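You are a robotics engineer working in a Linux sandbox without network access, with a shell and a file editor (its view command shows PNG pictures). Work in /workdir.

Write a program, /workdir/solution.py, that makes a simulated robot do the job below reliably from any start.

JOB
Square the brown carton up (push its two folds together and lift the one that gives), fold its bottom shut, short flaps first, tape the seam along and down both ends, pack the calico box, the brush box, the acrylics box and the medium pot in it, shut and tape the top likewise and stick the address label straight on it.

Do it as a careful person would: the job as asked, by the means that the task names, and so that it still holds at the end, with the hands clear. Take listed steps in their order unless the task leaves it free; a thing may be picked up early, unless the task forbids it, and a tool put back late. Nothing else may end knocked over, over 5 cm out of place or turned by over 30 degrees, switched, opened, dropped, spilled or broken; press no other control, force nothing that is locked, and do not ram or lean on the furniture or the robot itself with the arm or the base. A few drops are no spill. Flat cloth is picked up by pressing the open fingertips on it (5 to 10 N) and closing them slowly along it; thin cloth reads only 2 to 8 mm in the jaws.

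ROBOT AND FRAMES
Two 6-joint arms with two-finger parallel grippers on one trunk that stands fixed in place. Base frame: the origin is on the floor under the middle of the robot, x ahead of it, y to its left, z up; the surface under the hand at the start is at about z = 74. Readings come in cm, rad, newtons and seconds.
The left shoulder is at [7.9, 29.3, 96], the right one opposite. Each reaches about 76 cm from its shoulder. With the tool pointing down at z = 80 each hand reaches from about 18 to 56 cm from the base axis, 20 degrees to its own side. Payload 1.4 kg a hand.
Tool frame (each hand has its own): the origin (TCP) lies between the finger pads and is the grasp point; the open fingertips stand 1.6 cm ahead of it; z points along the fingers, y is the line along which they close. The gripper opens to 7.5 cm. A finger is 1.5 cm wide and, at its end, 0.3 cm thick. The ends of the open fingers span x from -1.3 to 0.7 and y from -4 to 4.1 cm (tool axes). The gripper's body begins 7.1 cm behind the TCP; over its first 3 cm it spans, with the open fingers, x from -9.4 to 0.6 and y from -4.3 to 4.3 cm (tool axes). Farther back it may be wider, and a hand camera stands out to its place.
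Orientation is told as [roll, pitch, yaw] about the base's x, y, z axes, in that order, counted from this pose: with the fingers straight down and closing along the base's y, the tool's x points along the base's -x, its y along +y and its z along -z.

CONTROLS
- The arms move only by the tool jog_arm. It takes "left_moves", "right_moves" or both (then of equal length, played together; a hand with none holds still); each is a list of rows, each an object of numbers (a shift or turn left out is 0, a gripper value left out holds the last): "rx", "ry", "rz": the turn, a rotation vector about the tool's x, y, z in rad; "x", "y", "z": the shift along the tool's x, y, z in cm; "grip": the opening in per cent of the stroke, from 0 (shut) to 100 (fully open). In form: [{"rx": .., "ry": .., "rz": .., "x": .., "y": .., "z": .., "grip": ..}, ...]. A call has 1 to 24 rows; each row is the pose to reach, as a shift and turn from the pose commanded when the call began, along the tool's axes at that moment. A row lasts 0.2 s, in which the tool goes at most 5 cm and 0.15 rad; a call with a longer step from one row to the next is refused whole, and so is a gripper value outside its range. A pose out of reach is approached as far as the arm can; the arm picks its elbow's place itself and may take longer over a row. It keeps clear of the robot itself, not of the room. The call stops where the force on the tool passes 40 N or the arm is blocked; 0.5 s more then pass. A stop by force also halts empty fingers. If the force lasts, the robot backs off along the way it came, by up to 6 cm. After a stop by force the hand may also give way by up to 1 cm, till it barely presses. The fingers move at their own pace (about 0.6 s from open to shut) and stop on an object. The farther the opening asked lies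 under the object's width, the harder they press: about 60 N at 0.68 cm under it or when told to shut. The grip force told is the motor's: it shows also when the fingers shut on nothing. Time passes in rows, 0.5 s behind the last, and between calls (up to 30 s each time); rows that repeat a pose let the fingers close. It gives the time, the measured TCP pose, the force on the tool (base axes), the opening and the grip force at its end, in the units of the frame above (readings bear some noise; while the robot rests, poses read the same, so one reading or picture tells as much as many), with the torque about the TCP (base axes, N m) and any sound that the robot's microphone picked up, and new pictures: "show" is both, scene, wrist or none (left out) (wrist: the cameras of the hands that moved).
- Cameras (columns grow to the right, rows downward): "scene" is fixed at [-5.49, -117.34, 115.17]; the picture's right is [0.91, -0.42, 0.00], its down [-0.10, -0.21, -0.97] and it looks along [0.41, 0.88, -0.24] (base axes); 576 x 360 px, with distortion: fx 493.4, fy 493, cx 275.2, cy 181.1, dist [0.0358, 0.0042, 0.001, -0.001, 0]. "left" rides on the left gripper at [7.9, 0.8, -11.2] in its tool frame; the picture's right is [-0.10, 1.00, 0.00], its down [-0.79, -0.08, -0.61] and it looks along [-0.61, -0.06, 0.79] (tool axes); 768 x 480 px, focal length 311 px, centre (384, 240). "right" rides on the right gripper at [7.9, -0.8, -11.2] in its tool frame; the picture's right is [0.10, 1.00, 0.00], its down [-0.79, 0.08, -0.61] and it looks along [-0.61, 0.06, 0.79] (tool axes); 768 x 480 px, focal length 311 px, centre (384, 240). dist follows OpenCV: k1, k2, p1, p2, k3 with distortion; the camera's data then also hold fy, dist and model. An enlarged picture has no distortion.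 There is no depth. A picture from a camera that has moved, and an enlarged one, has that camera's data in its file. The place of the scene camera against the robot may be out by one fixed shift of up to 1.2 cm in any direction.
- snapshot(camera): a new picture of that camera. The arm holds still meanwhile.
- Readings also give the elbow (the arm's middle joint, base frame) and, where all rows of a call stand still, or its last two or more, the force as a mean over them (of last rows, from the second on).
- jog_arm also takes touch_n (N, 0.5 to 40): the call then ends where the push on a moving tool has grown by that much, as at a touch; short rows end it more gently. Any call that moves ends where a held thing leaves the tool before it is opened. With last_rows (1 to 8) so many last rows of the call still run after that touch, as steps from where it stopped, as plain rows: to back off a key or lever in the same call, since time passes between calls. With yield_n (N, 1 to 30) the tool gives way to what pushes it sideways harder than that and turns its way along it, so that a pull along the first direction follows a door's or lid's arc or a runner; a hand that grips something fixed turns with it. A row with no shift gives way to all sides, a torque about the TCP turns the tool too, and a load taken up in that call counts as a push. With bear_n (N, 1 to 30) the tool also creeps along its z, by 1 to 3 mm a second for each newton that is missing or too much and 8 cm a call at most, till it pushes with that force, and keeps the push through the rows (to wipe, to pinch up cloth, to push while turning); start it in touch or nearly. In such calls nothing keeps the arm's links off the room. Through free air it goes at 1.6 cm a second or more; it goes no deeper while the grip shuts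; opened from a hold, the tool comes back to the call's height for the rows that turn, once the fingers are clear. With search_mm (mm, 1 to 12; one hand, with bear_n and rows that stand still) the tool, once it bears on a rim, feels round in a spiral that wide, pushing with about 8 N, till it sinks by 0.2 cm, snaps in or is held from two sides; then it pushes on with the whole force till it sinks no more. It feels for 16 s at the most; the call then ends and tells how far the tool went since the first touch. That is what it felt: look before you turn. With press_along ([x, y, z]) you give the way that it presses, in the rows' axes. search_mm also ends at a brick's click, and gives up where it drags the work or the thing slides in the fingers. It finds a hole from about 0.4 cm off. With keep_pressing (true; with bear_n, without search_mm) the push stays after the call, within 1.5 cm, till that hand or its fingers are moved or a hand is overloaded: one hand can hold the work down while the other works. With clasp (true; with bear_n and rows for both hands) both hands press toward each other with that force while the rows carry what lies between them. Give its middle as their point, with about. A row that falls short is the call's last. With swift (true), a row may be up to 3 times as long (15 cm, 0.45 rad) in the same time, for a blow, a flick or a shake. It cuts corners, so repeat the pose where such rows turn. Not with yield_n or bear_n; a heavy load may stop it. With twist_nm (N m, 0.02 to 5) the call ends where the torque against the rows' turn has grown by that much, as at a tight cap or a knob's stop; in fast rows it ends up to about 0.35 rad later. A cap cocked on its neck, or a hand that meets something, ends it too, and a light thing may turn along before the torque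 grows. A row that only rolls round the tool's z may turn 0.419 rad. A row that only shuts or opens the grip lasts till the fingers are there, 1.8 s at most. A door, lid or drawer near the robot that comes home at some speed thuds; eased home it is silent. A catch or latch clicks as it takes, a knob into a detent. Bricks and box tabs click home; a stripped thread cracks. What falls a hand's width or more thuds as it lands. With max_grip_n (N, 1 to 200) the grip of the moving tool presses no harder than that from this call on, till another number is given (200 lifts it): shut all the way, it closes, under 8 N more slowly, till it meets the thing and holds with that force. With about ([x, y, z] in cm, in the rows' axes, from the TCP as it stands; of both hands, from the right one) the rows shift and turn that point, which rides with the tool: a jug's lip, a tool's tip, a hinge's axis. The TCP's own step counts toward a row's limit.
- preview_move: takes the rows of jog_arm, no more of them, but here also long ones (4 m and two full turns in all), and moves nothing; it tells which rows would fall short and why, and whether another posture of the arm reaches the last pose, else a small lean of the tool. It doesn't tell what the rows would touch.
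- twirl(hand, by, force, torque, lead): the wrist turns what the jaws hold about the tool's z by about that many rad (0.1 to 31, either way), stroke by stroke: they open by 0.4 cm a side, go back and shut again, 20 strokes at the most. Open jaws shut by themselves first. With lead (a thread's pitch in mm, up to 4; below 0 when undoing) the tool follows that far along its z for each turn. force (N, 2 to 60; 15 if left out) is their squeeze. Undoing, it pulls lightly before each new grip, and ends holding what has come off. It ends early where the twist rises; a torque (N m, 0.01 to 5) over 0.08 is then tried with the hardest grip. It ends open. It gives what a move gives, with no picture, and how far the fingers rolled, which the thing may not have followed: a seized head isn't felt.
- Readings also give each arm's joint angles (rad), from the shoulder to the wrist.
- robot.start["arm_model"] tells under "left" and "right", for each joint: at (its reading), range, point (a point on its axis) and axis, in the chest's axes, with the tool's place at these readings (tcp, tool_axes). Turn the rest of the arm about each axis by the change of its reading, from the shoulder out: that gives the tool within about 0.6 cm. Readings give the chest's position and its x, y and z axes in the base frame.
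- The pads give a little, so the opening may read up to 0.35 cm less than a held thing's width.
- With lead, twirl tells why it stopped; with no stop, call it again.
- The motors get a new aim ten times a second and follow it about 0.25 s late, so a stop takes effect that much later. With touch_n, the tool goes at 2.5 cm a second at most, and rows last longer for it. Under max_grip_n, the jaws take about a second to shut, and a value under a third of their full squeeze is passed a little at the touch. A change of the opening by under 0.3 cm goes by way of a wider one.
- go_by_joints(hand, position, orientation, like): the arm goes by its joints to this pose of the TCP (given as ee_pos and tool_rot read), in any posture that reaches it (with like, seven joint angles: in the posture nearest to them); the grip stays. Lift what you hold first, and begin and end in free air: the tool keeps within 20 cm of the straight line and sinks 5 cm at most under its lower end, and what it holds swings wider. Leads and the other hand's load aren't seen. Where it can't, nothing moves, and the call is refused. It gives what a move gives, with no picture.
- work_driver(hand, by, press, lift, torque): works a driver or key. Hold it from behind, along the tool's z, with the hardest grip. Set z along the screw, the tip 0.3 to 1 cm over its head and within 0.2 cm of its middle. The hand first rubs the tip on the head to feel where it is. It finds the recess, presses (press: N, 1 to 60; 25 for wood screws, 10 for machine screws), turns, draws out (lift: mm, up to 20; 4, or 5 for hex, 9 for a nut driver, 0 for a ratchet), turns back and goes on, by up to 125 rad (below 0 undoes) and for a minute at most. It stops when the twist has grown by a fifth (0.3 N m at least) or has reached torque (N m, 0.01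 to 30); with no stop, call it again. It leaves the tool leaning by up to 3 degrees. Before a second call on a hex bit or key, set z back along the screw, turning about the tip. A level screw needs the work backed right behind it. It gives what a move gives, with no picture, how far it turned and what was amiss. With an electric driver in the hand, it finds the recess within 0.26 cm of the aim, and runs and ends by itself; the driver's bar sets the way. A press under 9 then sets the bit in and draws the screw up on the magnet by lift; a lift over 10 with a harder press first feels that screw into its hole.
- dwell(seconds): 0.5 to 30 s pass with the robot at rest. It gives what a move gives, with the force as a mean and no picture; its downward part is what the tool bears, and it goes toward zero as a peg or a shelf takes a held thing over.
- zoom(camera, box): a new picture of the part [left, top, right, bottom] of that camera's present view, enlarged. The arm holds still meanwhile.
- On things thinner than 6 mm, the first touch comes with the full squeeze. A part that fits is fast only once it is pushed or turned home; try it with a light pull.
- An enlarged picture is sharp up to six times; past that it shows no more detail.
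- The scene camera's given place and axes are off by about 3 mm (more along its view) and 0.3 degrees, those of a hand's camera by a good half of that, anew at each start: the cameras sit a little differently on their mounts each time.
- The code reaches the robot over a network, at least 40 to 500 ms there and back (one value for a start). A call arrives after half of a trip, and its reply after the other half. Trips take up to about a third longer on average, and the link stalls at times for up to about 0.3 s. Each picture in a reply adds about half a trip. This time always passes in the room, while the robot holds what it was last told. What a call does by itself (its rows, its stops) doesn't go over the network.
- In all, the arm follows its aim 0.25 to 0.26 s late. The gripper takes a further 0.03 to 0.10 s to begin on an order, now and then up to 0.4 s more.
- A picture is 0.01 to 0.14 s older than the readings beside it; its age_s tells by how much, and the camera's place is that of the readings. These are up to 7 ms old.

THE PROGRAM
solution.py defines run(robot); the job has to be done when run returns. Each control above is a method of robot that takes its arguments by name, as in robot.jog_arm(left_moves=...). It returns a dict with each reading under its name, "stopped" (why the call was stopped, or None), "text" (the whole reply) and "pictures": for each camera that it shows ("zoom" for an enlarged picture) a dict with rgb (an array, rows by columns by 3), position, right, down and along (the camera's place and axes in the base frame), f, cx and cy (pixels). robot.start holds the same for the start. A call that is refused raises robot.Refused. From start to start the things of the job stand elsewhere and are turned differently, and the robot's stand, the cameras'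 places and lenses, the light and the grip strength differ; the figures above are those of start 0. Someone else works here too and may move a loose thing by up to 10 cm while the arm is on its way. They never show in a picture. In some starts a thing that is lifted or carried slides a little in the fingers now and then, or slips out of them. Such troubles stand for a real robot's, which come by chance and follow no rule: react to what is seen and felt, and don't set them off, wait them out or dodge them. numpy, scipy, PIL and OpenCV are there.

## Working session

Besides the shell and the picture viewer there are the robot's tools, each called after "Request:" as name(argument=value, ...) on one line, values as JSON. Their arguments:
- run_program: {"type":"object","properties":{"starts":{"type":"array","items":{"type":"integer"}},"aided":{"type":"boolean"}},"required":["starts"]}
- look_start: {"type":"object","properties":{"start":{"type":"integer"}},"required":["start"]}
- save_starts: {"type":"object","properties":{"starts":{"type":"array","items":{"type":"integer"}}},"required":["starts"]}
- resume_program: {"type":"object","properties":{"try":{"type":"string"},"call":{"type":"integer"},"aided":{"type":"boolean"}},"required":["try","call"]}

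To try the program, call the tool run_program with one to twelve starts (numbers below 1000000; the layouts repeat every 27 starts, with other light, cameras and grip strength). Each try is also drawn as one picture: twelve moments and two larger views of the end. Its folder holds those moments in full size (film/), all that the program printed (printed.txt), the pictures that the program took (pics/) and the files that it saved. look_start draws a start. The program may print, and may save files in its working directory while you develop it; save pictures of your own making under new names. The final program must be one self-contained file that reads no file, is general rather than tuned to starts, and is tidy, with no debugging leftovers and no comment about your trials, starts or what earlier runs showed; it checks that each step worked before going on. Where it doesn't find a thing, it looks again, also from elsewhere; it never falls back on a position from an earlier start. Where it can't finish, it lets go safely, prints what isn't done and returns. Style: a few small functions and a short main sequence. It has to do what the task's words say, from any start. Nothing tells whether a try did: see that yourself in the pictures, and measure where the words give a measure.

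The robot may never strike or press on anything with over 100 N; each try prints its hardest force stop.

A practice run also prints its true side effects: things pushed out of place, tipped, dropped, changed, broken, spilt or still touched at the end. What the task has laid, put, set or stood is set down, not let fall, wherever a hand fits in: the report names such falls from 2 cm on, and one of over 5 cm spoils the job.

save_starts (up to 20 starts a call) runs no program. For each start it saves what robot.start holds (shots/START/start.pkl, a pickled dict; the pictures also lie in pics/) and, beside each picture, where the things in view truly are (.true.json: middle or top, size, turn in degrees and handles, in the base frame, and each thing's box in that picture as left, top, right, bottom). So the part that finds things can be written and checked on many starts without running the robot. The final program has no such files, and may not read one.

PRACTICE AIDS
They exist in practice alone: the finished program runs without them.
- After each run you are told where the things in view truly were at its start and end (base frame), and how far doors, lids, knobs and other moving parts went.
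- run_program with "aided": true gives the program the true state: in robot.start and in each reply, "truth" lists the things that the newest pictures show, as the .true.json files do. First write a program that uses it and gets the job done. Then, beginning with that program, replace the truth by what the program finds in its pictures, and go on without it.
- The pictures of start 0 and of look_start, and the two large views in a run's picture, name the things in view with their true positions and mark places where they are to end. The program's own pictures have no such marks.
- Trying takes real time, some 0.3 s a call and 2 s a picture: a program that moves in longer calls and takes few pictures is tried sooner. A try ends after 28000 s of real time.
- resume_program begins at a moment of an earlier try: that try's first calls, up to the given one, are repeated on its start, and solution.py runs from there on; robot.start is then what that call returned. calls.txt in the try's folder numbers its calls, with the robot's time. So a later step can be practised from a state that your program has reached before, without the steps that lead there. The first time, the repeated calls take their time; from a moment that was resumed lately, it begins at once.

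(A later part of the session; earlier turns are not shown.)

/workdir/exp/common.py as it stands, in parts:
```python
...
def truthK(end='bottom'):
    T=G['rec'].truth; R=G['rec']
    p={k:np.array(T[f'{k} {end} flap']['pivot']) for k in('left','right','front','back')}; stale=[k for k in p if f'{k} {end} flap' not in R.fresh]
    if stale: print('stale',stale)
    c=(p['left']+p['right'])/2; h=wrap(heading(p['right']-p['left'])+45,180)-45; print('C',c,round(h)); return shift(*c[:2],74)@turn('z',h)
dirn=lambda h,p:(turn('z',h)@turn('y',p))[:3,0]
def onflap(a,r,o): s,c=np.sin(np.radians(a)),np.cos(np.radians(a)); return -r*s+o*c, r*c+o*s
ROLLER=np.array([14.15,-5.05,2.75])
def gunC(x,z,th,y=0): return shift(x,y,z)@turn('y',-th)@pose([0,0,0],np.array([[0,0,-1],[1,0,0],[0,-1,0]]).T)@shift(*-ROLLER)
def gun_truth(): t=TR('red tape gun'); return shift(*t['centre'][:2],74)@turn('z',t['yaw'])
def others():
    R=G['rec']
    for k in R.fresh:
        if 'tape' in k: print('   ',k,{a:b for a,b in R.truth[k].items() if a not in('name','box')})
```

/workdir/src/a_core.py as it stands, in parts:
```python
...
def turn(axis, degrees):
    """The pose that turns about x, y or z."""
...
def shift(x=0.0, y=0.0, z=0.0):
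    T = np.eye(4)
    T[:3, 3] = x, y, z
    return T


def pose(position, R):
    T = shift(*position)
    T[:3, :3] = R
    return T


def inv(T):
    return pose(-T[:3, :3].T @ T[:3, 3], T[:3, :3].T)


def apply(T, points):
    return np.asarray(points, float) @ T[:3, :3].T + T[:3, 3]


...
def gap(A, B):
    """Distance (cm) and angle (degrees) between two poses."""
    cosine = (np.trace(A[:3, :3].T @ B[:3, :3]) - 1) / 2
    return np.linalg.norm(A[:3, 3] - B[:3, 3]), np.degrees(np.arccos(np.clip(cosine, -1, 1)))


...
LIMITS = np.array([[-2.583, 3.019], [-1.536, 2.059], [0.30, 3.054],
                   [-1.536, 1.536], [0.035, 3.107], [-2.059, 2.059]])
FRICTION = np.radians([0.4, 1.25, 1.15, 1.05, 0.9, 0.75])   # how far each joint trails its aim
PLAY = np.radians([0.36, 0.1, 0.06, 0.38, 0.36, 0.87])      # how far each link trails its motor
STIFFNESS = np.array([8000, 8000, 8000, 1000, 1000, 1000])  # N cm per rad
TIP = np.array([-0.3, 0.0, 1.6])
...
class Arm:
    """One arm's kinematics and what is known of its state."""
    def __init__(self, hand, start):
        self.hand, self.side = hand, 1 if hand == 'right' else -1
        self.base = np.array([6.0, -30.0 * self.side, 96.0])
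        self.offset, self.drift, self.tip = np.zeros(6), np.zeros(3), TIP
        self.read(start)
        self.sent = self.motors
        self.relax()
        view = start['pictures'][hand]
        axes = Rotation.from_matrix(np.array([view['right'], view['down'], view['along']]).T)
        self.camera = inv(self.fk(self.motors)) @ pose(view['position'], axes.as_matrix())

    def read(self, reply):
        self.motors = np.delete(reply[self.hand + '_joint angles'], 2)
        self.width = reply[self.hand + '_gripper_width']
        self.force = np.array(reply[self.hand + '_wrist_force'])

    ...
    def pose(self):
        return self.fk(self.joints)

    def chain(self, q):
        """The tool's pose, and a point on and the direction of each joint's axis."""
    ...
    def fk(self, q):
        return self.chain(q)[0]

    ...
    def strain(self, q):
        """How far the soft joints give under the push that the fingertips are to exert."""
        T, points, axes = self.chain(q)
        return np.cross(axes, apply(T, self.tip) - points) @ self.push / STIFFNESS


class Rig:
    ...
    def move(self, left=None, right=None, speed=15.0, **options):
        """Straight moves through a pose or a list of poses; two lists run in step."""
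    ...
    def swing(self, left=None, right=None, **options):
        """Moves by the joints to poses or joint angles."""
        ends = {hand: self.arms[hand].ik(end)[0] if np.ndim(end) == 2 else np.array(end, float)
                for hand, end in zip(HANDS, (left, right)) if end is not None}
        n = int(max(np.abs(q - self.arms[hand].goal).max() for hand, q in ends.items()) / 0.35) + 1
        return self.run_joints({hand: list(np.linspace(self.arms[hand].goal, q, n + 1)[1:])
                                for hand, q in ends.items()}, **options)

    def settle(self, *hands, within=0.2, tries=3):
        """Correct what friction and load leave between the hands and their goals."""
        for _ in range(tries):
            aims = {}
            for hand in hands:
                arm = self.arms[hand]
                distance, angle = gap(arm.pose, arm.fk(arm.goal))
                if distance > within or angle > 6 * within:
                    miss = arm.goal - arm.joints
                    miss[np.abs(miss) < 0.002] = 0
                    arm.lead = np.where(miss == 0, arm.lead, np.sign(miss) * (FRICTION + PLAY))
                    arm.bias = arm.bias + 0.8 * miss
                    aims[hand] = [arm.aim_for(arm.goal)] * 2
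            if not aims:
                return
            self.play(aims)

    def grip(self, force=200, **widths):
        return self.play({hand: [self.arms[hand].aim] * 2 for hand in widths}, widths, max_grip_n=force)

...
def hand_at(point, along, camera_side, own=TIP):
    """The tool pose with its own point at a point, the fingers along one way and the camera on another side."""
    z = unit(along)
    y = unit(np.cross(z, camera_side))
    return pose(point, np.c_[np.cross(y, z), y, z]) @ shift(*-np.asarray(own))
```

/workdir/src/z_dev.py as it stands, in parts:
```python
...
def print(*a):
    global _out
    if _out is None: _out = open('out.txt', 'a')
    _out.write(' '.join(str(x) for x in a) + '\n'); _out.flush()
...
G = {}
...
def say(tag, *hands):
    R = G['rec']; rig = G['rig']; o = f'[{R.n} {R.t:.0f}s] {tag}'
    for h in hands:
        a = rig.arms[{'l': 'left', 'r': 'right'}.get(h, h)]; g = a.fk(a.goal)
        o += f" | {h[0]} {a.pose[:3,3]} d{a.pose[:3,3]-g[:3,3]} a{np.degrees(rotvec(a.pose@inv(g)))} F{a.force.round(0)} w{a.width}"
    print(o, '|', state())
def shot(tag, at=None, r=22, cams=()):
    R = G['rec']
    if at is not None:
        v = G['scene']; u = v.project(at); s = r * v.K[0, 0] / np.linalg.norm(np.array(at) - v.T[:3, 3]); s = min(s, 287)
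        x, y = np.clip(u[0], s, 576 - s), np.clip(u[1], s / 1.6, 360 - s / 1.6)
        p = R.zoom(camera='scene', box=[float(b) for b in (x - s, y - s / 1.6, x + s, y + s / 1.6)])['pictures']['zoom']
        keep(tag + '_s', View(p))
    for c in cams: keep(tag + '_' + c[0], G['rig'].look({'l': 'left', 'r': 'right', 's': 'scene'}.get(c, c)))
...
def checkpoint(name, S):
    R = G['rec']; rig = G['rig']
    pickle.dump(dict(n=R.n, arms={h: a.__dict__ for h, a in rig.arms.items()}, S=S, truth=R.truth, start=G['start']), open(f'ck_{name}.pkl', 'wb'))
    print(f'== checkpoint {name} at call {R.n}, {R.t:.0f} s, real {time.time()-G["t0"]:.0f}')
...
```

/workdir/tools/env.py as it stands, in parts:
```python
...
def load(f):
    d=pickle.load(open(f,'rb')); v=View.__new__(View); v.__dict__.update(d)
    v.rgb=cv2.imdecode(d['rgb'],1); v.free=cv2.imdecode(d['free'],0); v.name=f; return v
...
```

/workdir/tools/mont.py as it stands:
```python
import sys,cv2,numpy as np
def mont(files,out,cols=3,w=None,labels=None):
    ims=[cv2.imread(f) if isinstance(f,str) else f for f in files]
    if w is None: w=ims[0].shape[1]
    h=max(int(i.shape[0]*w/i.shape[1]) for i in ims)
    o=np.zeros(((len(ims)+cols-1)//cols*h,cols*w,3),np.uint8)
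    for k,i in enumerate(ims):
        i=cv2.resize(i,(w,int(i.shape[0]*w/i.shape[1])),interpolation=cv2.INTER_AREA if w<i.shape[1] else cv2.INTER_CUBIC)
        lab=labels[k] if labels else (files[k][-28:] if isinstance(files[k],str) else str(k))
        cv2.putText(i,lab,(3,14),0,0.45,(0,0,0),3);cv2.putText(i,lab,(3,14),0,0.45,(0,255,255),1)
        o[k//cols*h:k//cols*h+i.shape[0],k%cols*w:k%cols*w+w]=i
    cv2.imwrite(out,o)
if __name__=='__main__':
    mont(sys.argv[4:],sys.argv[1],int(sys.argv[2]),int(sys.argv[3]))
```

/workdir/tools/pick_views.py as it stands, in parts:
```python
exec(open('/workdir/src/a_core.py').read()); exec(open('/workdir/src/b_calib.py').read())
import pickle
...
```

```bash
cd /workdir && ./show 3 512
```

```text
05:05:17
## runs/047_start22
[105 194s] pre | l [ 49.  -10.2  97.9] d[-0.3 -0.1 -0.3] a[ 0.1  0.6 -0.3] F[-3.  2. -0.] w2.97 | r [ 48.1 -25.1  96.3] d[-0.1  0.  -0.5] a[-0.2  0.6 -0.1] F[ 1. -1.  0.] w0.0 | C[40.8, -23.8, 86.4] y-30 t90 W 90 90 90 B l87 r87 f50 b27 T l0 r-0 f1 b1?
[107 197s] first | r [ 49.6 -23.7  92.5] d[ 0.4 -0.3 -0.5] a[-1.2 -0.7 -0.4] F[-0. -0. 13.] w0.0 | C[40.7, -24.2, 86.4] y-30 t90 W 90 90 90 B l90 r90 f90 b27 T l0 r-0 f4 b1?
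[109 200s] 60 | l [ 47.2 -12.8  94.3] d[-0.2  0.6 -1.2] a[1.1 2.4 0.2] F[1. 6. 6.] w2.97 | r [ 49.4 -23.7  92.3] d[ 0.3 -0.3 -0.7] a[-1.1 -0.4 -0.5] F[-0. -1. 11.] w0.0 | C[39.7, -26.1, 86.0] y-29 t89 W 90 90 90 B l90 r90 f90 b52 T l0 r0 f19 b1?
[112 202s] 90 | l [ 48.5 -12.5  93. ] d[1.7 1.8 0.5] a[-0.1  2.   4.1] F[-0. 10. 15.] w2.97 | r [ 49.4 -23.8  92.2] d[ 0.3 -0.4 -0.9] a[-1.5 -0.3 -0.8] F[-1. -3. 14.] w0.0 | C[39.6, -26.6, 86.0] y-28 t89 W 90 90 90 B l90 r90 f90 b43 T l0 r1 f19 b1?
   [113] !! stopped in row 5 (left hand): the arm was blocked (hand on something outside); the commanded pose is now the measured one
   [114] !! stopped in row 6 (left hand): the arm was blocked (hand on something outside); the commanded pose is now the measured one
[114 206s] over | l [ 46.8 -15.6  92.2] d[0. 0. 0.] a[0. 0. 0.] F[2. 2. 5.] w2.97 | C[39.2, -31.1, 86.0] y-22 t89 W 87 93 87 B l90 r109 f87 b29 T l0 r1 f18 b1?
[117 208s] held | l [ 47.3 -15.5  92.7] d[0.5 0.2 0.5] a[-0.7 -0.6  0.3] F[-0.  1.  2.] w2.97 | C[39.5, -31.1, 86.3] y-21 t90 W 88 92 88 B l89 r88 f53 b29 T l0? r1 f9 b1?
C [ 42.5 -24.1  90.8] -21
== checkpoint held at call 117, 208 s, real 18
[121 218s] above | r [ 57.  -53.6  81.1] d[-0.8 -0.4 -1.5] a[-0.3  1.5 -0.8] F[ 1. -1.  0.] w5.97 | C[39.5, -31.2, 86.3] y-21 t90 W 88 92 88 B l89 r88 f53 b29 T l0? r1 f9 b1?
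[122 220s] at | r [ 57.2 -53.9  76.2] d[-0.6 -0.8 -0.4] a[-0.7  0.9 -1. ] F[1. 1. 0.] w5.97 | C[39.5, -31.2, 86.3] y-21 t90 W 88 92 88 B l89 r88 f53 b29 T l0? r1 f9 b1?
[123 221s] grip | r [ 57.3 -54.1  76.1] d[-0.5 -0.9 -0.5] a[-1.   0.7 -1.6] F[ 2. -0.  2.] w2.18 | C[39.5, -31.2, 86.3] y-21 t90 W 88 92 88 B l89 r88 f53 b29 T l0? r1 f9 b1?
    red tape gun {'centre': [62.5, -49.0, 76.9], 'size': [30.7, 12.5, 5.8], 'yaw': 30.0, 'tilt': 0, 'foot_top_z': [74.0, 79.8], 'handles': [[55.3, -55.2, 76.9]]}
[126 224s] lift | r [ 55.7 -53.8  88. ] d[-2.1 -0.7 -2.6] a[-1.3  6.9 -1.9] F[-4.  4. -5.] w2.18 | C[39.5, -31.2, 86.3] y-21 t90 W 88 92 88 B l89 r88 f53 b29 T l0? r1 f9 b1?
    red tape gun {'centre': [60.9, -49.1, 88.0], 'size': [30.7, 12.5, 5.8], 'yaw': 30.0, 'tilt': 6, 'foot_top_z': [83.3, 92.7], 'handles': [[53.7, -55.2, 88.8]]}
== checkpoint gun at call 128, 224 s, real 35
end 128 calls 224 s real 35 cpu 1
```

View /workdir/tmp/a.png

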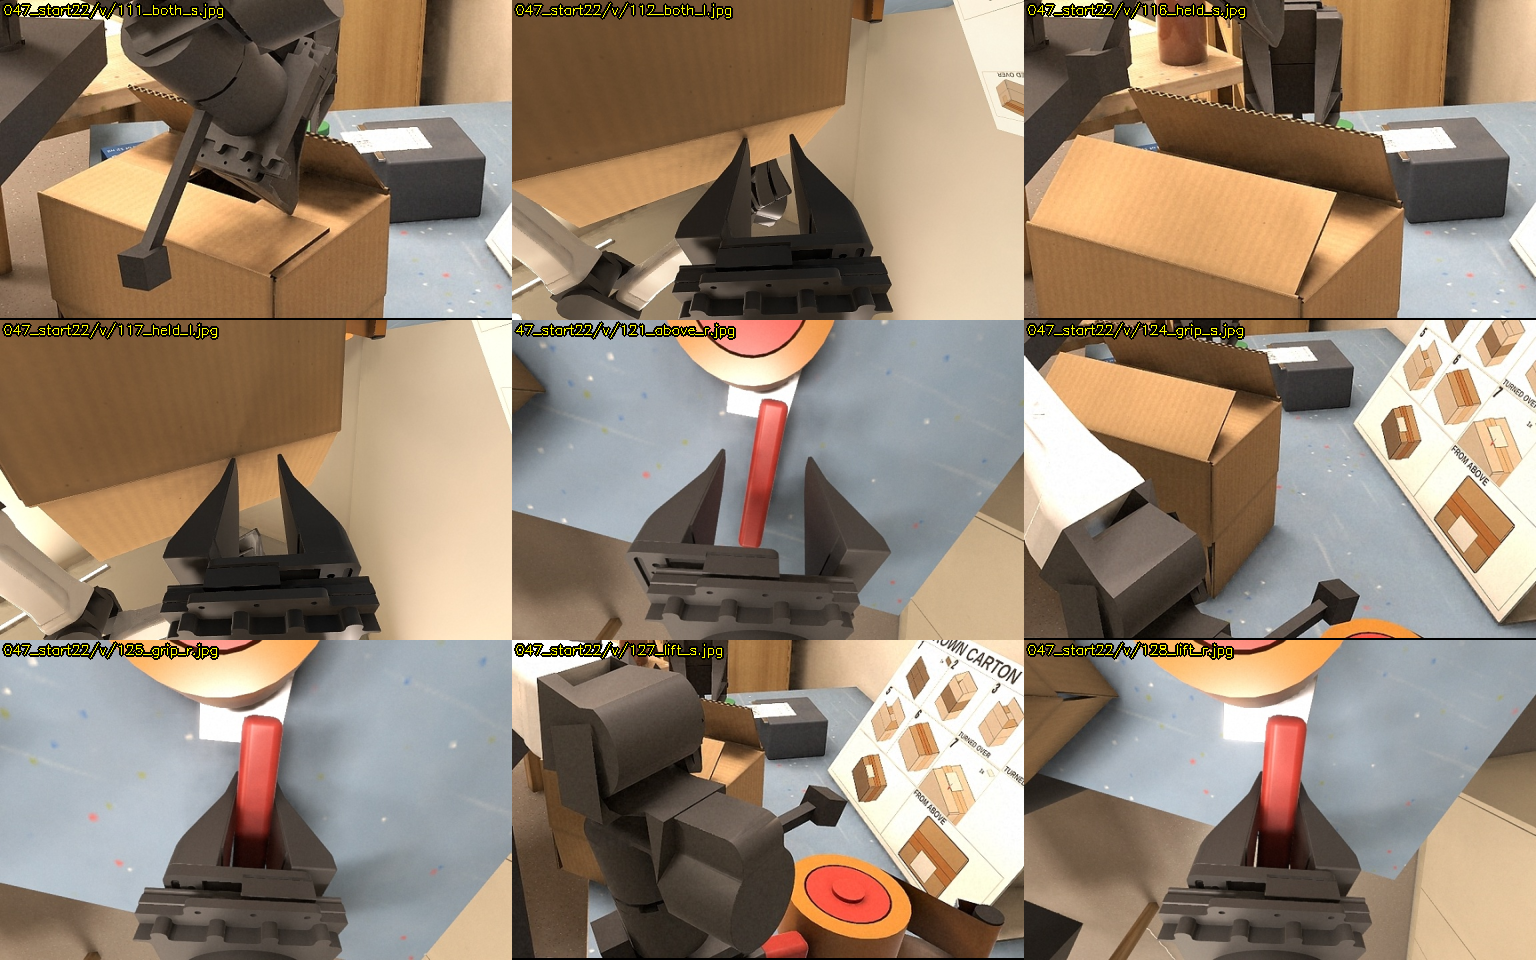

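```bash
cd /workdir && python3 - <<'E'
s=open('src/a_core.py').read()
s=s.replace("""        self.offset, self.drift, self.tip = np.zeros(6), np.zeros(3), TIP
""","""        self.offset, self.drift, self.tip = np.zeros(6), np.zeros(3), TIP
        self.weight, self.weight_at = 0.0, TIP
""")
s=s.replace('''        """How far the soft joints give under the push that the fingertips are to exert."""
        T, points, axes = self.chain(q)
        return np.cross(axes, apply(T, self.tip) - points) @ self.push / STIFFNESS
''','''        """How far the soft joints give under the load and under the push that the tip is to exert."""
        T, points, axes = self.chain(q)
        return (np.cross(axes, apply(T, self.tip) - points) @ self.push
                + np.cross(axes, apply(T, self.weight_at) - points)[:, 2] * self.weight) / STIFFNESS
''')
s=s.replace("""                    miss[np.abs(miss) < 0.002] = 0
""","""                    miss[(np.abs(miss) < 0.002) | (np.abs(arm.aim[:, None] - LIMITS).min(1) < 0.011)] = 0
""")
open('src/a_core.py','w').write(s)
E
cat > exp/e31.py <<'E'
def experiment(rig,S):
    C=S['C']; L,R=rig.left,rig.right; at=[47,-17,93]; H=17.2
    def Q(s,a,x,r=6,o=0.35): u,z=onflap(a,r,o); return np.array([x,s*(7.5+u),H+z])
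    def jaws(s,a,r,x,o,h=0,p=30): return C@shift(0,7.5*s,H)@turn('x',s*a)@hand_at([x,(.17+o)*s,r],dirn(h,p),[0,0,-1],[.5,0,1.6])
    bar=lambda a,up=0: C@shift(z=up)@hand_at(Q(-1,a,3,7.5),dirn(90,14),[0,0,-1],[0.6,0,-1.6])
    right=lambda a,o=.45: C@hand_at(Q(-1,a,7,5.5,o),dirn(90,40),[0,0,-1],[.5,0,1.6])
    left=lambda a,up=0: C@shift(z=up)@hand_at(Q(1,a,1,7.5),dirn(-72,8),[0,0,-1],[.6,0,-0.8])
    pinch=lambda a,x=-7.5: jaws(1,a,4.5,x,0,0,20)
    R.push=np.zeros(3); rig.move(right=[bar(65),bar(45,1.5)]); shot('off',at,20); say('off'); C=truthK()
    rig.move(right=[right(45,3),right(48,1)])
    rig.move(right=right(55),speed=6,hold=0); R.push=np.array([0,0,-10.]); rig.move(right=[right(a) for a in (60,70,80,90)],speed=6); say('first','r')
    rig.move(pinch(0,-15)); rig.move(pinch(0),speed=10); rig.grip(25,left=0); say('pinch','l')
    rig.move([pinch(a) for a in range(5,76,5)],speed=8,hold=10); shot('75',at,20); say('75','l','r')
    rig.move([pinch(a) for a in range(70,34,-5)],speed=8,grips=dict(left=[0.8,1.5,4])); say('open','l')
    rig.move([jaws(1,35,5,-14,0,0,20),shift(z=6)@jaws(1,10,5,-14,0,-20,15),left(33,3),left(33,1)],grips=dict(left=[4,4,1])); shot('pre',at,20); say('pre','l'); truthK()
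    rig.move(left(45),speed=6,hold=0); L.push=np.array([0,0,-5.]); rig.move([left(a) for a in (50,60,70)],speed=6); say('70','l','r')
    L.push=np.array([0,0,-8.]); rig.move([left(a) for a in (80,90)],speed=6); shot('both',at,20,cams='l'); say('90','l','r')
    L.push=np.array([0,0,-16.]); R.push=np.zeros(3); rig.move([left(90)]*2,[right(90,3),right(90,10)@shift(z=-6)]); shot('held',at,20); say('held','l'); S['C0']=C; S['C']=truthK(); checkpoint('held',S)
E
./mk exp/e31.py runs/046_start22/ck_pre.pkl | grep -v '^stale\|^C '
```

```text
05:06:21
   [109] !! LR 2.7 tipA-finA
   [110] !! LR 2.6 tipA-finA
[110 0s] 70 | l [ 43.1 -
   [114] !! LR 2.0 tipA-finA
[115 0s] held | l [ 42.6
end 115 calls 0 s real 1 cpu 1
```

Request:
resume_program(try="046_start22", call=94, aided=true)

```text
start 22: the program ran to its end; ended at 208 s after 21 calls; force stops 0; side effects: kit carton front bottom is still touched; kit carton back bottom is still touched; picture: runs/048_start22/film.png
truly, at the start (base frame, cm): brown carton middle [47.9, -12.0, 74.2], turned -74.0 degrees; calico box middle [40.2, 4.0, 75.8], turned 16.0 degrees; brown carton inside top [43.8, -13.2, 81.8], turned -74.0 degrees; brush box middle [38.2, 10.7, 75.0], turned 16.0 degrees; acrylics box middle [27.9, 18.3, 75.7], turned -150.0 degrees; medium pot middle [46.8, 27.6, 75.9], turned 43.0 degrees; address label middle [56.1, 14.8, 81.5], turned -74.0 degrees; brown carton left bottom flap middle [39.0, -10.9, 74.8], turned to 0.0 degrees (shut 90.0, open 0.0); brown carton front bottom flap middle [39.6, -14.4, 74.2], turned to 0.0 degrees (shut 90.0, open 0.0); brown carton left wall middle [46.9, -8.7, 74.8], turned to 2.0 degrees (shut 90.0, open 0.0); brown carton back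 bottom flap middle [43.7, -28.8, 75.1], turned to 0.0 degrees (shut 90.0, open 0.0); label feeder middle [59.8, 15.8, 77.7], turned -74.0 degrees; brown carton left top flap middle [54.8, -6.4, 74.8], turned to 0.0 degrees (shut 90.0, open 0.0); brown carton right bottom flap middle [45.1, -32.1, 74.4], turned to -0.0 degrees (shut 90.0, open 0.0); brown carton back wall middle [52.0, -26.4, 75.1], turned to 178.0 degrees (shut 90.0, open 0.0); brown carton front top flap middle [56.2, -9.7, 74.2], turned to 0.0 degrees (shut 90.0, open 0.0)
truly, at the end (base frame, cm): brown carton middle [37.4, -23.7, 86.4], turned -41.0 degrees; brown carton inside top [42.4, -17.9, 90.6], turned -41.0 degrees; acrylics box middle [27.9, 18.3, 75.7], turned -150.0 degrees; medium pot middle [46.8, 27.6, 75.9], turned 43.0 degrees; address label middle [56.1, 14.8, 81.5], turned -74.0 degrees; brown carton front bottom flap middle [39.9, -20.8, 91.4], turned to 86.4 degrees (shut 90.0, open 0.0); brown carton back bottom flap middle [44.6, -14.7, 91.5], turned to 85.1 degrees (shut 90.0, open 0.0); brown carton right bottom flap middle [47.8, -22.6, 90.8], turned to 89.5 degrees (shut 90.0, open 0.0); brown carton left bottom flap middle [36.7, -12.8, 90.9], turned to 89.5 degrees (shut 90.0, open 0.0); brown carton back wall middle [47.1, -11.8, 86.4], turned to 88.6 degrees (shut 90.0, open 0.0); brown carton right wall middle [50.7, -25.0, 86.4], turned to 91.4 degrees (shut 90.0, open 0.0); brown carton front top flap middle [37.5, -23.5, 77.8], turned to 2.8 degrees (shut 90.0, open 0.0); brown carton right top flap middle [50.7, -25.0, 78.2], turned to -0.0 degrees (shut 90.0, open 0.0); red tape gun middle [62.5, -49.0, 76.9], turned 26.0 degrees; carton leaflet middle [82.1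, -12.1, 87.3], turned -74.0 degrees; label feeder middle [59.8, 15.8, 77.7], turned -74.0 degrees
truly, parts that move: brown carton left bottom flap turns from 90 (shut) to 0 (open) degrees: 0 at the start, 0 to 115.6 on the way, 89.5 at the end; brown carton front bottom flap turns from 90 (shut) to 0 (open) degrees: 0 at the start, 0 to 90.3 on the way, 86.4 at the end; brown carton left wall turns from 90 (shut) to 0 (open) degrees: 2 at the start, 2 to 92.5 on the way, 91.5 at the end; brown carton back bottom flap turns from 90 (shut) to 0 (open) degrees: 0 at the start, -1.4 to 87.8 on the way, 85.1 at the end; brown carton left top flap turns from 90 (shut) to 0 (open) degrees: 0 at the start, 0 to 0 on the way, -0 at the end; brown carton right bottom flap turns from 90 (shut) to 0 (open) degrees: -0 at the start, -0 to 99.2 on the way, 89.5 at the end; brown carton back wall turns from 90 (shut) to 0 (open) degrees: 178 at the start, 87.5 to 178 on the way, 88.6 at the end; brown carton front top flap turns from 90 (shut) to 0 (open) degrees: 0 at the start, -0.8 to 3.4 on the way, 2.8 at the end
```

```bash
cd /workdir && ./show 3 512
```

```text
05:07:44
## runs/048_start22
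[96 173s] off | C[37.3, -23.4, 86.4] y-42 t90 W 91 89 91 B l85 r88 f46 b-1 T l-0? r-0 f-1 b2
C [ 42.4 -17.6  90.8] -42
[99 179s] first | r [ 45.8 -24.7  92.5] d[ 0.2 -0.3 -0.5] a[-1.4 -0.  -1.2] F[-1. -0. 11.] w0.0 | C[37.4, -23.7, 86.4] y-41 t90 W 91 89 91 B l90 r90 f90 b-1 T l-0? r-0 f3 b1
[102 186s] pinch | l [41.  -5.8 96.3] d[ 0.2  0.1 -0.4] a[-0.3  1.3 -0.1] F[-2.  1. -1.] w0.3 | C[37.6, -23.5, 86.4] y-41 t90 W 92 88 92 B l90 r90 f90 b-0 T l-0? r-0 f1 b3
[105 192s] 75 | l [37.5 -9.7 92.7] d[ 0.3  0.3 -0.1] a[-1.   0.5  1.2] F[1. 2. 0.] w0.3 | r [ 45.9 -24.5  92.5] d[ 0.3 -0.1 -0.6] a[-1.2 -0.4 -0.9] F[-1. -1. 12.] w0.0 | C[37.4, -23.7, 86.4] y-41 t90 W 92 88 92 B l90 r90 f90 b74 T l-0? r-0 f3 b1
[106 195s] open | l [39.  -8.  95.6] d[ 0.2  0.3 -0.2] a[0.3 0.  0.2] F[ 0. -3. -0.] w3.96 | C[37.3, -23.7, 86.4] y-41 t90 W 92 88 92 B l90 r90 f90 b40 T l-0? r-0 f3 b0
[108 200s] pre | l [ 45.6 -15.9 100.2] d[0.4 0.3 1.1] a[-1.5 -2.6  0.2] F[-4.  2.  0.] w1.02 | C[37.4, -23.7, 86.4] y-41 t90 W 92 88 92 B l90 r90 f90 b40 T l-0? r-0 f3 b0
C [ 42.2 -17.8  90.8] -41
[110 203s] 70 | l [ 42.6 -19.1  93.4] d[-0.5 -0.5 -1.1] a[0.9 0.2 0.2] F[ 0. -1.  5.] w1.02 | r [ 46.  -24.4  92.6] d[ 0.3  0.  -0.5] a[-1.2 -0.7 -0.7] F[-0. -1. 11.] w0.0 | C[37.5, -23.6, 86.4] y-41 t90 W 92 88 92 B l90 r90 f90 b82 T l-0? r-0 f2 b2
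[113 205s] 90 | l [ 42.6 -19.3  92.6] d[-0.2 -0.2  0.5] a[-0.2 -0.3  0. ] F[-1.  2. 11.] w1.02 | r [ 46.  -24.4  92.5] d[ 0.3  0.  -0.5] a[-1.2 -0.7 -0.7] F[-0. -1. 10.] w0.0 | C[37.4, -23.7, 86.4] y-41 t90 W 92? 88 92 B l90 r90 f90 b88 T l-0? r-0 f3 b1?
   [114] !! stopped in row 8 (left hand): the arm was blocked (hand on something outside); the commanded pose is now the measured one
[115 208s] held | l [ 42.3 -19.3  92.6] d[0. 0. 0.] a[0. 0. 0.] F[ 2. -0.  4.] w1.02 | C[37.4, -23.7, 86.4] y-41 t90 W 92? 89 91 B l90 r90 f87 b86 T l-0? r-0 f3 b1?
C [ 42.2 -17.7  90.8] -41
== checkpoint held at call 115, 208 s, real 37
end 115 calls 208 s real 37 cpu 1
```

View /workdir/tmp/a.png

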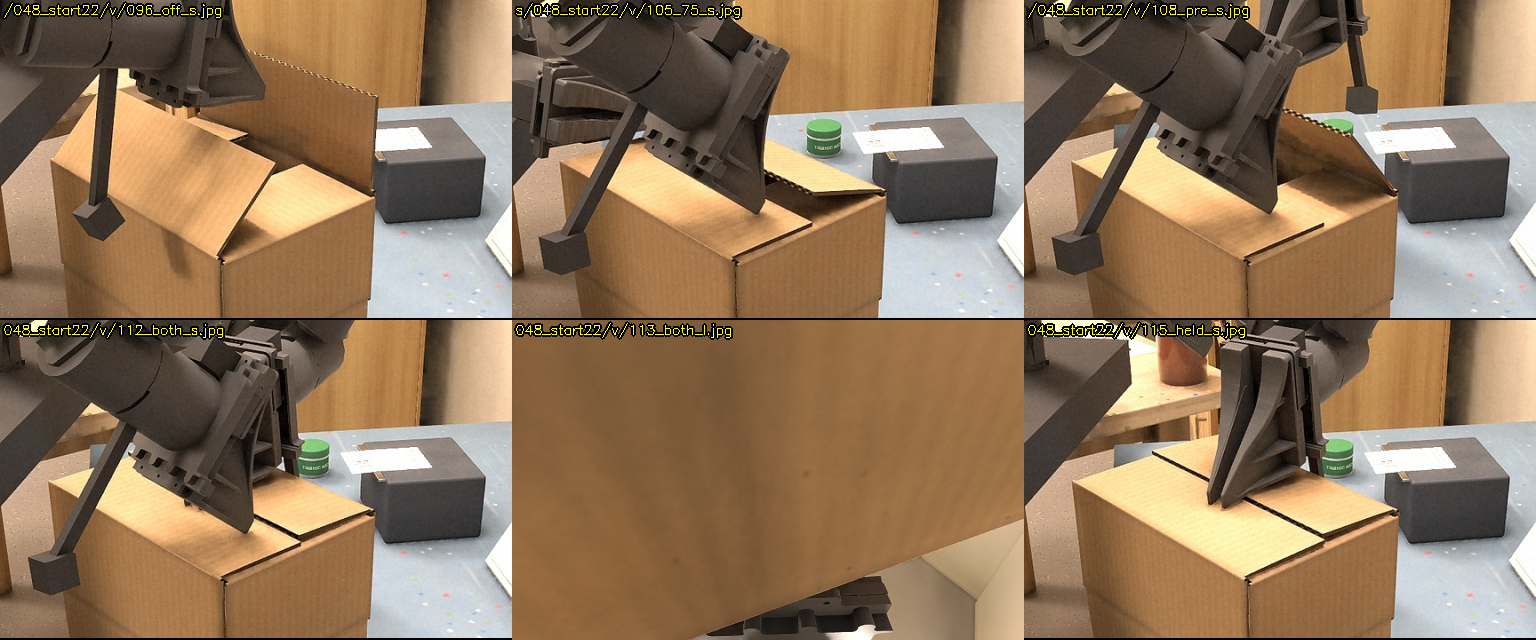

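```bash
cd /workdir && cat tools/env.py && python3 - <<'E'
exec(open('tools/env.py').read())
import pickle
ck=pickle.load(open('runs/048_start22/ck_held.pkl','rb'))
a=Arm('left',ck['start']); a.__dict__.update(ck['arms']['left'])
print(np.degrees(a.goal))
for f in (8,12,16):
    a.push=np.array([0,0,-f]); d=a.strain(a.goal); d=d+np.sign(d)*(FRICTION+PLAY); print(f,np.degrees(d).round(1),gap(a.fk(a.goal),a.fk(a.goal+d)))
E
grep -h "blocked" runs/*/out.txt | wc -l; head -c 1500 runs/048_start22/calls.txt | tail -c 600; tail -3 runs/048_start22/calls.txt | cut -c1-600
```

```text
import glob,os,pickle,sys,json
os.environ['OPENBLAS_NUM_THREADS']='1'
for f in sorted(glob.glob('/workdir/src/[a-y]_*.py')): exec(compile(open(f).read(),f,'exec'))
np.set_printoptions(precision=2,suppress=True,linewidth=220)
sys.path.insert(0,'/workdir/tools')
from mont import mont
def load(f):
    d=pickle.load(open(f,'rb')); v=View.__new__(View); v.__dict__.update(d)
    v.rgb=cv2.imdecode(d['rgb'],1); v.free=cv2.imdecode(d['free'],0); v.name=f; return v
def start(s): return pickle.load(open(f'/workdir/shots/{s}/start.pkl','rb'))
def truth0(s):
    T={}
    for c in ['scene','left','right']:
        for t in json.load(open(f'/workdir/shots/{s}/pics/000_{c}.true.json'))['things']: T[t['name'].replace('brown carton ','')]=t
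    return T
def draw_box(im,v,T,size,col=(0,255,0),k=1):
    P=np.array([[a,b,c] for a in(-1,1) for b in(-1,1) for c in(-1,1)])*np.array(size)/2; uv=((v.project(apply(T,P))+.5)*k-.5)
    for i in range(8):
        for b in(1,2,4):
            if not i&b: cv2.line(im,tuple((uv[i]*16).astype(int).tolist()),tuple((uv[i|b]*16).astype(int).tolist()),col,1,cv2.LINE_AA,4)
def draw_line(im,v,P,col=(0,255,0),closed=False,k=1):
    cv2.polylines(im,[(((v.project(P)+.5)*k-.5)*16).astype(np.int32)],closed,col,1,cv2.LINE_AA,4)
[ 39.12  58.59  61.59  -3.03  16.83 -25.89]
8 [ 0.   4.7  3.2  6.5  4.8 -1.6] (np.float64(8.594170989163981), np.float64(13.759712373523556))
12 [ 0.   6.3  4.2  9.1  6.6 -1.6] (np.float64(11.62092292979278), np.float64(19.263498331722058))
16 [ 0.   8.   5.3 11.6  8.3 -1.6] (np.float64(14.636158756763862), np.float64(24.764828143846053))
8
og_arm
51 84.2 s jog_arm
52 84.4 s snapshot
53 89.1 s jog_arm
54 109.7 s dwell
55 114.3 s jog_arm
56 114.4 s snapshot
57 119.0 s jog_arm
58 120.9 s jog_arm
59 122.3 s jog_arm
60 123.3 s jog_arm
61 124.4 s jog_arm
62 124.5 s zoom
63 126.6 s jog_arm
64 126.7 s zoom
65 131.2 s jog_arm
66 131.4 s zoom
67 132.8 s jog_arm
68 133.0 s zoom
69 134.3 s jog_arm
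70 135.7 s jog_arm
71 138.1 s jog_arm
72 138.2 s zoom
73 138.4 s snapshot
74 138.6 s snapshot
75 141.1 s jog_arm
76 143.4 s jog_arm
77 145.3 s jog_arm
78 146.9 s jog_arm
79 151.3 s jog_arm
80 151.4 s zoom
81 151.6 s snapshot
82 155.9 s jog_arm
83 113 205.4 s snapshot
114 208.2 s jog_arm
115 208.4 s zoom
```

```bash
cd /workdir && cat >> exp/common.py <<'E'
def roller(C,held):
    R=G['rig'].right; T=inv(C)@R.pose@held; p=apply(T,ROLLER); x=T[:3,0]; z=T[:3,2]
    return f'roller {p} th {np.degrees(np.arctan2(x[0],-x[2])):.0f} axis yaw {np.degrees(np.arcsin(z[0])):.0f} tilt {np.degrees(np.arcsin(z[2])):.0f} FC {(R.force@C[:3,:3]).round(0)}'
E
cat > exp/e32.py <<'E'
def experiment(rig,S):
    C=S['C']; L,R=rig.left,rig.right; at=[47,-22,95]; H=17.2
    L.push=np.array([0,0,-8.]); rig.move(shift(z=-.3)@L.pose)
    Gn=gun_truth()@shift(-6,-1.7)@turn('z',6)@shift(6,1.7); phi=np.radians(20)
    grasp=hand_at([-5.5,-1.7,2.8],[np.sin(phi),0,-np.cos(phi)],[np.cos(phi),0,np.sin(phi)],[0,0,0])
    rig.swing(right=shift(z=14)@Gn@grasp,grips=dict(right=6))
    rig.move(right=Gn@shift(z=6)@grasp,hold=2); rig.settle('right')
    rig.move(right=Gn@grasp,speed=8,hold=2); say('at','r')
    rig.grip(right=0); say('grip','r'); shot('grip',cams='r'); others()
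    held=G['held']=S['held']=inv(R.pose)@gun_truth() if not G.get('dry') else inv(grasp); S['Gn']=Gn; print(inv(held).round(2).tolist())
    R.weight,R.weight_at,R.tip=4.0,apply(held,[2,0,2.6]),apply(held,ROLLER); R.bias*=0
    rig.move(right=shift(z=20)@Gn@grasp,speed=10,hold=2); say('lift','r')
    G['carton']=(C@shift(z=12.3),(90,90)); Z=17.55
    g=lambda x,z,th: C@gunC(x,z,th)@inv(held)
    rig.swing(right=g(19,Z+3,15),hold=3); say('swing','r'); print(roller(C,held))
    rig.move(right=[g(17,Z-5,15),g(14.5,Z-5,15)],speed=10,hold=3); say('near','r'); print(roller(C,held))
    rig.settle('right'); shot('near',at,20); say('near','r'); print(roller(C,held)); others(); checkpoint('near',S)
    rig.move(right=g(12.5,Z-5,15),speed=4); R.push=C[:3,:3]@[-3,0,0]; rig.move(right=g(12.5,Z-5,15),hold=3); shot('touch',at,16); say('touch','r'); print(roller(C,held)); others()
    rig.move(right=g(12.5,Z-.5,15),speed=4); shot('up',at,16); say('up','r','l'); print(roller(C,held)); others(); checkpoint('up',S)
E
./mk exp/e32.py runs/048_start22/ck_held.pkl | grep -v '^stale\|^C '
```

```text
05:08:10
Traceback (most recent call last):
  File "/workdir/solution.py", line 544, in run
    experiment(rig, S)
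    ~~~~~~~~~~^^^^^^^^
  File "/workdir/solution.py", line 596, in experiment
    rig.move(right=shift(z=20)@Gn@grasp,speed=10,hold=2); say('lift','r')
    ~~~~~~~~^^^^^^^^^^^^^^^^^^^^^^^^^^^^^^^^^^^^^^^^^^^^
  File "/workdir/solution.py", line 250, in move
    raise Unfinished(f'the {hand} hand cannot reach {way[k][:3, 3].round()}')
sol.Unfinished: the right hand cannot reach [ 58. -53.  97.]

end 122 calls 0 s real 0 cpu 1
```

```bash
cd /workdir && sed -i 's/shift(z=20)@Gn/shift(z=13)@Gn/' exp/e32.py && ./mk exp/e32.py runs/048_start22/ck_held.pkl | grep -v '^stale\|^C '
```

```text
05:08:16
   [124] !! lE 0.6 finA-ulft / LR 1.1 finA-groller
   [125] !! lE 0.6 finA-ulft / rE 0.8 gplate-ufar
[125 0s] swing | r [ 55.
roller [18.9  0.1 20.5] th 15 axis yaw 0 tilt 0 FC [-1. -2.  0.]
   [126] !! lE 0.6 finA-ulft
[126 0s] near | r [ 51.7
roller [14.  -0.  12.4] th 14 axis yaw -1 tilt 0 FC [-1. -2.  0.]
   [127] !! lE 0.6 finA-ulft
[128 0s] near | r [ 51.8
roller [14.5 -0.1 12.5] th 15 axis yaw -0 tilt 0 FC [-1. -2.  0.]
   [129] !! lE 0.6 finA-ulft / rE 0.1 gplate-wfar
   [130] !! lE 0.6 finA-ulft / rE -0.1 gplate-ufar
[131 0s] touch | r [ 50.
roller [12.5  0.  12.5] th 15 axis yaw 0 tilt 0 FC [-1. -2.  0.]
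   [132] !! lE 0.6 finA-ulft / rE -0.1 gplate-wfar
[133 0s] up | r [ 50.3 -
roller [12.5  0.  17. ] th 15 axis yaw 0 tilt 0 FC [-1. -2.  0.]
end 133 calls 0 s real 1 cpu 2
```

```bash
cd /workdir && sed -i 's/g(19,Z+3,15),hold=3/g(28,Z,10),hold=3/; s/,15)/,10)/g' exp/e32.py && ./mk exp/e32.py runs/048_start22/ck_held.pkl | grep -v '^stale\|^C \|^roller'
```

```text
05:08:25
   [124] !! lE 0.6 finA-ulft
   [125] !! lE 0.6 finA-ulft
[125 0s] swing | r [ 63.
   [126] !! lE 0.6 finA-ulft
[126 0s] near | r [ 53.1
   [128] !! lE 0.6 finA-ulft / rE 0.5 gplate-wfar
   [129] !! lE 0.6 finA-ulft / rE -0.1 gplate-wfar
[130 0s] touch | r [ 51.
   [131] !! lE 0.6 finA-ulft / rE -0.0 gplate-wfar
[132 0s] up | r [ 51.6 -
end 132 calls 0 s real 1 cpu 2
```

Request:
resume_program(try="048_start22", call=115, aided=true)

```text
start 22: the program ran to its end; ended at 246 s after 21 calls; force stops 0; side effects: kit carton front bottom is still touched; kit gun is still touched; kit carton back bottom is still touched; picture: runs/049_start22/film.png
truly, at the start (base frame, cm): brown carton middle [47.9, -12.0, 74.2], turned -74.0 degrees; calico box middle [40.2, 4.0, 75.8], turned 16.0 degrees; brown carton inside top [43.8, -13.2, 81.8], turned -74.0 degrees; brush box middle [38.2, 10.7, 75.0], turned 16.0 degrees; acrylics box middle [27.9, 18.3, 75.7], turned -150.0 degrees; medium pot middle [46.8, 27.6, 75.9], turned 43.0 degrees; address label middle [56.1, 14.8, 81.5], turned -74.0 degrees; brown carton left bottom flap middle [39.0, -10.9, 74.8], turned to 0.0 degrees (shut 90.0, open 0.0); brown carton front bottom flap middle [39.6, -14.4, 74.2], turned to 0.0 degrees (shut 90.0, open 0.0); brown carton left wall middle [46.9, -8.7, 74.8], turned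 to 2.0 degrees (shut 90.0, open 0.0); brown carton back bottom flap middle [43.7, -28.8, 75.1], turned to 0.0 degrees (shut 90.0, open 0.0); label feeder middle [59.8, 15.8, 77.7], turned -74.0 degrees; brown carton left top flap middle [54.8, -6.4, 74.8], turned to 0.0 degrees (shut 90.0, open 0.0); brown carton right bottom flap middle [45.1, -32.1, 74.4], turned to -0.0 degrees (shut 90.0, open 0.0); brown carton back wall middle [52.0, -26.4, 75.1], turned to 178.0 degrees (shut 90.0, open 0.0); brown carton front top flap middle [56.2, -9.7, 74.2], turned to 0.0 degrees (shut 90.0, open 0.0)
truly, at the end (base frame, cm): brown carton middle [37.4, -23.6, 86.4], turned -41.0 degrees; brown carton inside top [42.4, -17.8, 90.6], turned -41.0 degrees; medium pot middle [46.8, 27.6, 75.9], turned 43.0 degrees; address label middle [56.1, 14.8, 81.5], turned -74.0 degrees; brown carton front bottom flap middle [39.9, -20.7, 91.2], turned to 90.3 degrees (shut 90.0, open 0.0); brown carton back bottom flap middle [44.7, -14.6, 91.4], turned to 87.8 degrees (shut 90.0, open 0.0); brown carton right bottom flap middle [47.8, -22.5, 90.8], turned to 90.0 degrees (shut 90.0, open 0.0); red tape gun middle [53.3, -27.1, 106.7], turned -26.0 degrees; brown carton left bottom flap middle [36.8, -12.8, 90.8], turned to 90.0 degrees (shut 90.0, open 0.0); brown carton back wall middle [47.2, -11.7, 86.4], turned to 88.5 degrees (shut 90.0, open 0.0); brown carton right wall middle [50.8, -24.9, 86.4], turned to 91.5 degrees (shut 90.0, open 0.0); brown carton left wall middle [33.8, -10.3, 86.4], turned to 91.5 degrees (shut 90.0, open 0.0); brown carton front top flap middle [37.5, -23.5, 77.8], turned to 2.1 degrees (shut 90.0, open 0.0); brown carton back top flap middle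 [47.1, -11.8, 77.8], turned to 1.3 degrees (shut 90.0, open 0.0); brown carton right top flap middle [50.8, -25.0, 78.1], turned to -0.0 degrees (shut 90.0, open 0.0); carton leaflet middle [82.1, -12.1, 87.3], turned -74.0 degrees
truly, parts that move: brown carton left bottom flap turns from 90 (shut) to 0 (open) degrees: 0 at the start, 0 to 90 on the way, 90 at the end; brown carton front bottom flap turns from 90 (shut) to 0 (open) degrees: 0 at the start, 0 to 90.3 on the way, 90.3 at the end; brown carton left wall turns from 90 (shut) to 0 (open) degrees: 2 at the start, 2 to 91.7 on the way, 91.5 at the end; brown carton back bottom flap turns from 90 (shut) to 0 (open) degrees: 0 at the start, -1.3 to 87.8 on the way, 87.8 at the end; brown carton left top flap turns from 90 (shut) to 0 (open) degrees: 0 at the start, 0 to 0 on the way, 0 at the end; brown carton right bottom flap turns from 90 (shut) to 0 (open) degrees: -0 at the start, -0 to 92 on the way, 90 at the end; brown carton back wall turns from 90 (shut) to 0 (open) degrees: 178 at the start, 88.3 to 178 on the way, 88.5 at the end; brown carton front top flap turns from 90 (shut) to 0 (open) degrees: 0 at the start, -0.8 to 3.4 on the way, 2.1 at the end
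```

```bash
cd /workdir && ./show 2 768
```

```text
05:10:24
## runs/049_start22
[123 224s] at | r [ 58.8 -52.6  77.1] d[0.5 0.3 0.3] a[-0.2 -1.   0.8] F[ 1. -0.  1.] w6.01 | C[37.4, -23.6, 86.4] y-41 t90 W 92 88 92 B l90 r90 f90 b88 T l-0? r-0 f2 b1
[124 225s] grip | r [ 58.9 -52.7  77.1] d[0.6 0.2 0.3] a[-0.4 -1.4  0.8] F[ 1. -1.  4.] w2.18 | C[37.4, -23.6, 86.4] y-41 t90 W 92 88 92 B l90 r90 f90 b88 T l-0? r-0 f2 b1
    red tape gun {'centre': [62.1, -48.5, 76.9], 'size': [30.7, 12.5, 5.8], 'yaw': 33.0, 'tilt': 0, 'foot_top_z': [74.0, 79.9], 'handles': [[55.2, -55.1, 76.9]]}
[[0.93, -0.0, 0.36, -4.96], [0.0, -1.0, -0.02, -1.76], [0.36, 0.02, -0.93, 3.11], [0.0, 0.0, 0.0, 1.0]]
[126 228s] lift | r [ 58.5 -52.1  90.4] d[0.2 0.8 0.6] a[ 0.4 -0.3  1.4] F[-3.  2. -5.] w2.18 | C[37.4, -23.6, 86.4] y-41 t90 W 92 88 92 B l90 r90 f90 b88 T l-0? r-0 f2 b1
[128 236s] swing | r [ 63.5 -36.4 112.2] d[ 0.3 -0.2  1.3] a[-0.5 -2.1 -0.2] F[ 0. -0. -4.] w2.18 | C[37.4, -23.6, 86.4] y-41 t90 W 92 88 92 B l90 r90 f90 b88 T l-0? r-0 f2 b1
roller [29.   0.4 18.8] th 12 axis yaw -0 tilt -1 FC [ 0. -0. -4.]
[129 239s] near | r [ 53.  -27.7 105.6] d[ 0.1 -0.3 -0.4] a[ 0.6  1.5 -1.3] F[ 2. -2. -3.] w2.18 | C[37.4, -23.6, 86.4] y-41 t90 W 92 88 92 B l90 r90 f90 b88 T l-0? r-0 f2 b1
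roller [14.2 -0.3 12.2] th 8 axis yaw -1 tilt 1 FC [ 3.  0. -3.]
[131 240s] near | r [ 53.  -27.3 106. ] d[0.1 0.1 0.1] a[-0.4 -0.6  0.6] F[ 2. -1. -3.] w2.18 | C[37.4, -23.6, 86.4] y-41 t90 W 92 88 92 B l90 r90 f90 b88 T l-0? r-0 f2 b1
roller [14.7  0.2 12.6] th 11 axis yaw 1 tilt -0 FC [ 2.  0. -3.]
    red tape gun {'centre': [55.1, -29.0, 101.6], 'size': [30.7, 12.5, 5.8], 'yaw': -35.0, 'tilt': 91, 'foot_top_z': [85.3, 117.9], 'handles': [[52.3, -26.9, 110.4]]}
== checkpoint near at call 131, 240 s, real 37
[134 244s] touch | r [ 51.6 -26.1 106. ] d[ 0.2 -0.1  0.1] a[-0.7 -1.2  0.3] F[ 5. -4. -3.] w2.18 | C[37.4, -23.6, 86.4] y-41 t90 W 92 88 92 B l90 r90 f90 b88 T l-0? r-0 f2 b1
roller [13.1  0.2 12.7] th 11 axis yaw 0 tilt -0 FC [ 6.  0. -3.]
    red tape gun {'centre': [53.4, -27.8, 101.4], 'size': [30.7, 12.5, 5.8], 'yaw': -35.0, 'tilt': 91, 'foot_top_z': [85.2, 117.7], 'handles': [[50.8, -25.7, 110.3]]}
   [135] !! heard: rip
[136 246s] up | r [ 51.4 -25.7 111.2] d[-0.   0.4  0.7] a[ 0.4 -1.5  1.6] F[ 1. -1. -3.] w2.18 | l [ 42.3 -19.3  92.5] d[-0.1  0.1  0.2] a[-0.3 -0.3  0. ] F[ 2. -1. 12.] w1.02 | C[37.4, -23.6, 86.4] y-41 t90 W 92 88 92 B l90 r90 f90 b88 T l-0? r-0 f2 b1
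roller [12.5  0.7 17.8] th 11 axis yaw 2 tilt -1 FC [ 1. -1. -3.]
    red tape gun {'centre': [53.3, -27.1, 106.7], 'size': [30.7, 12.5, 5.8], 'yaw': -26.0, 'tilt': 92, 'foot_top_z': [90.4, 123.0], 'handles': [[50.5, -25.3, 115.6]]}
== checkpoint up at call 136, 246 s, real 45
end 136 calls 246 s real 45 cpu 1
```

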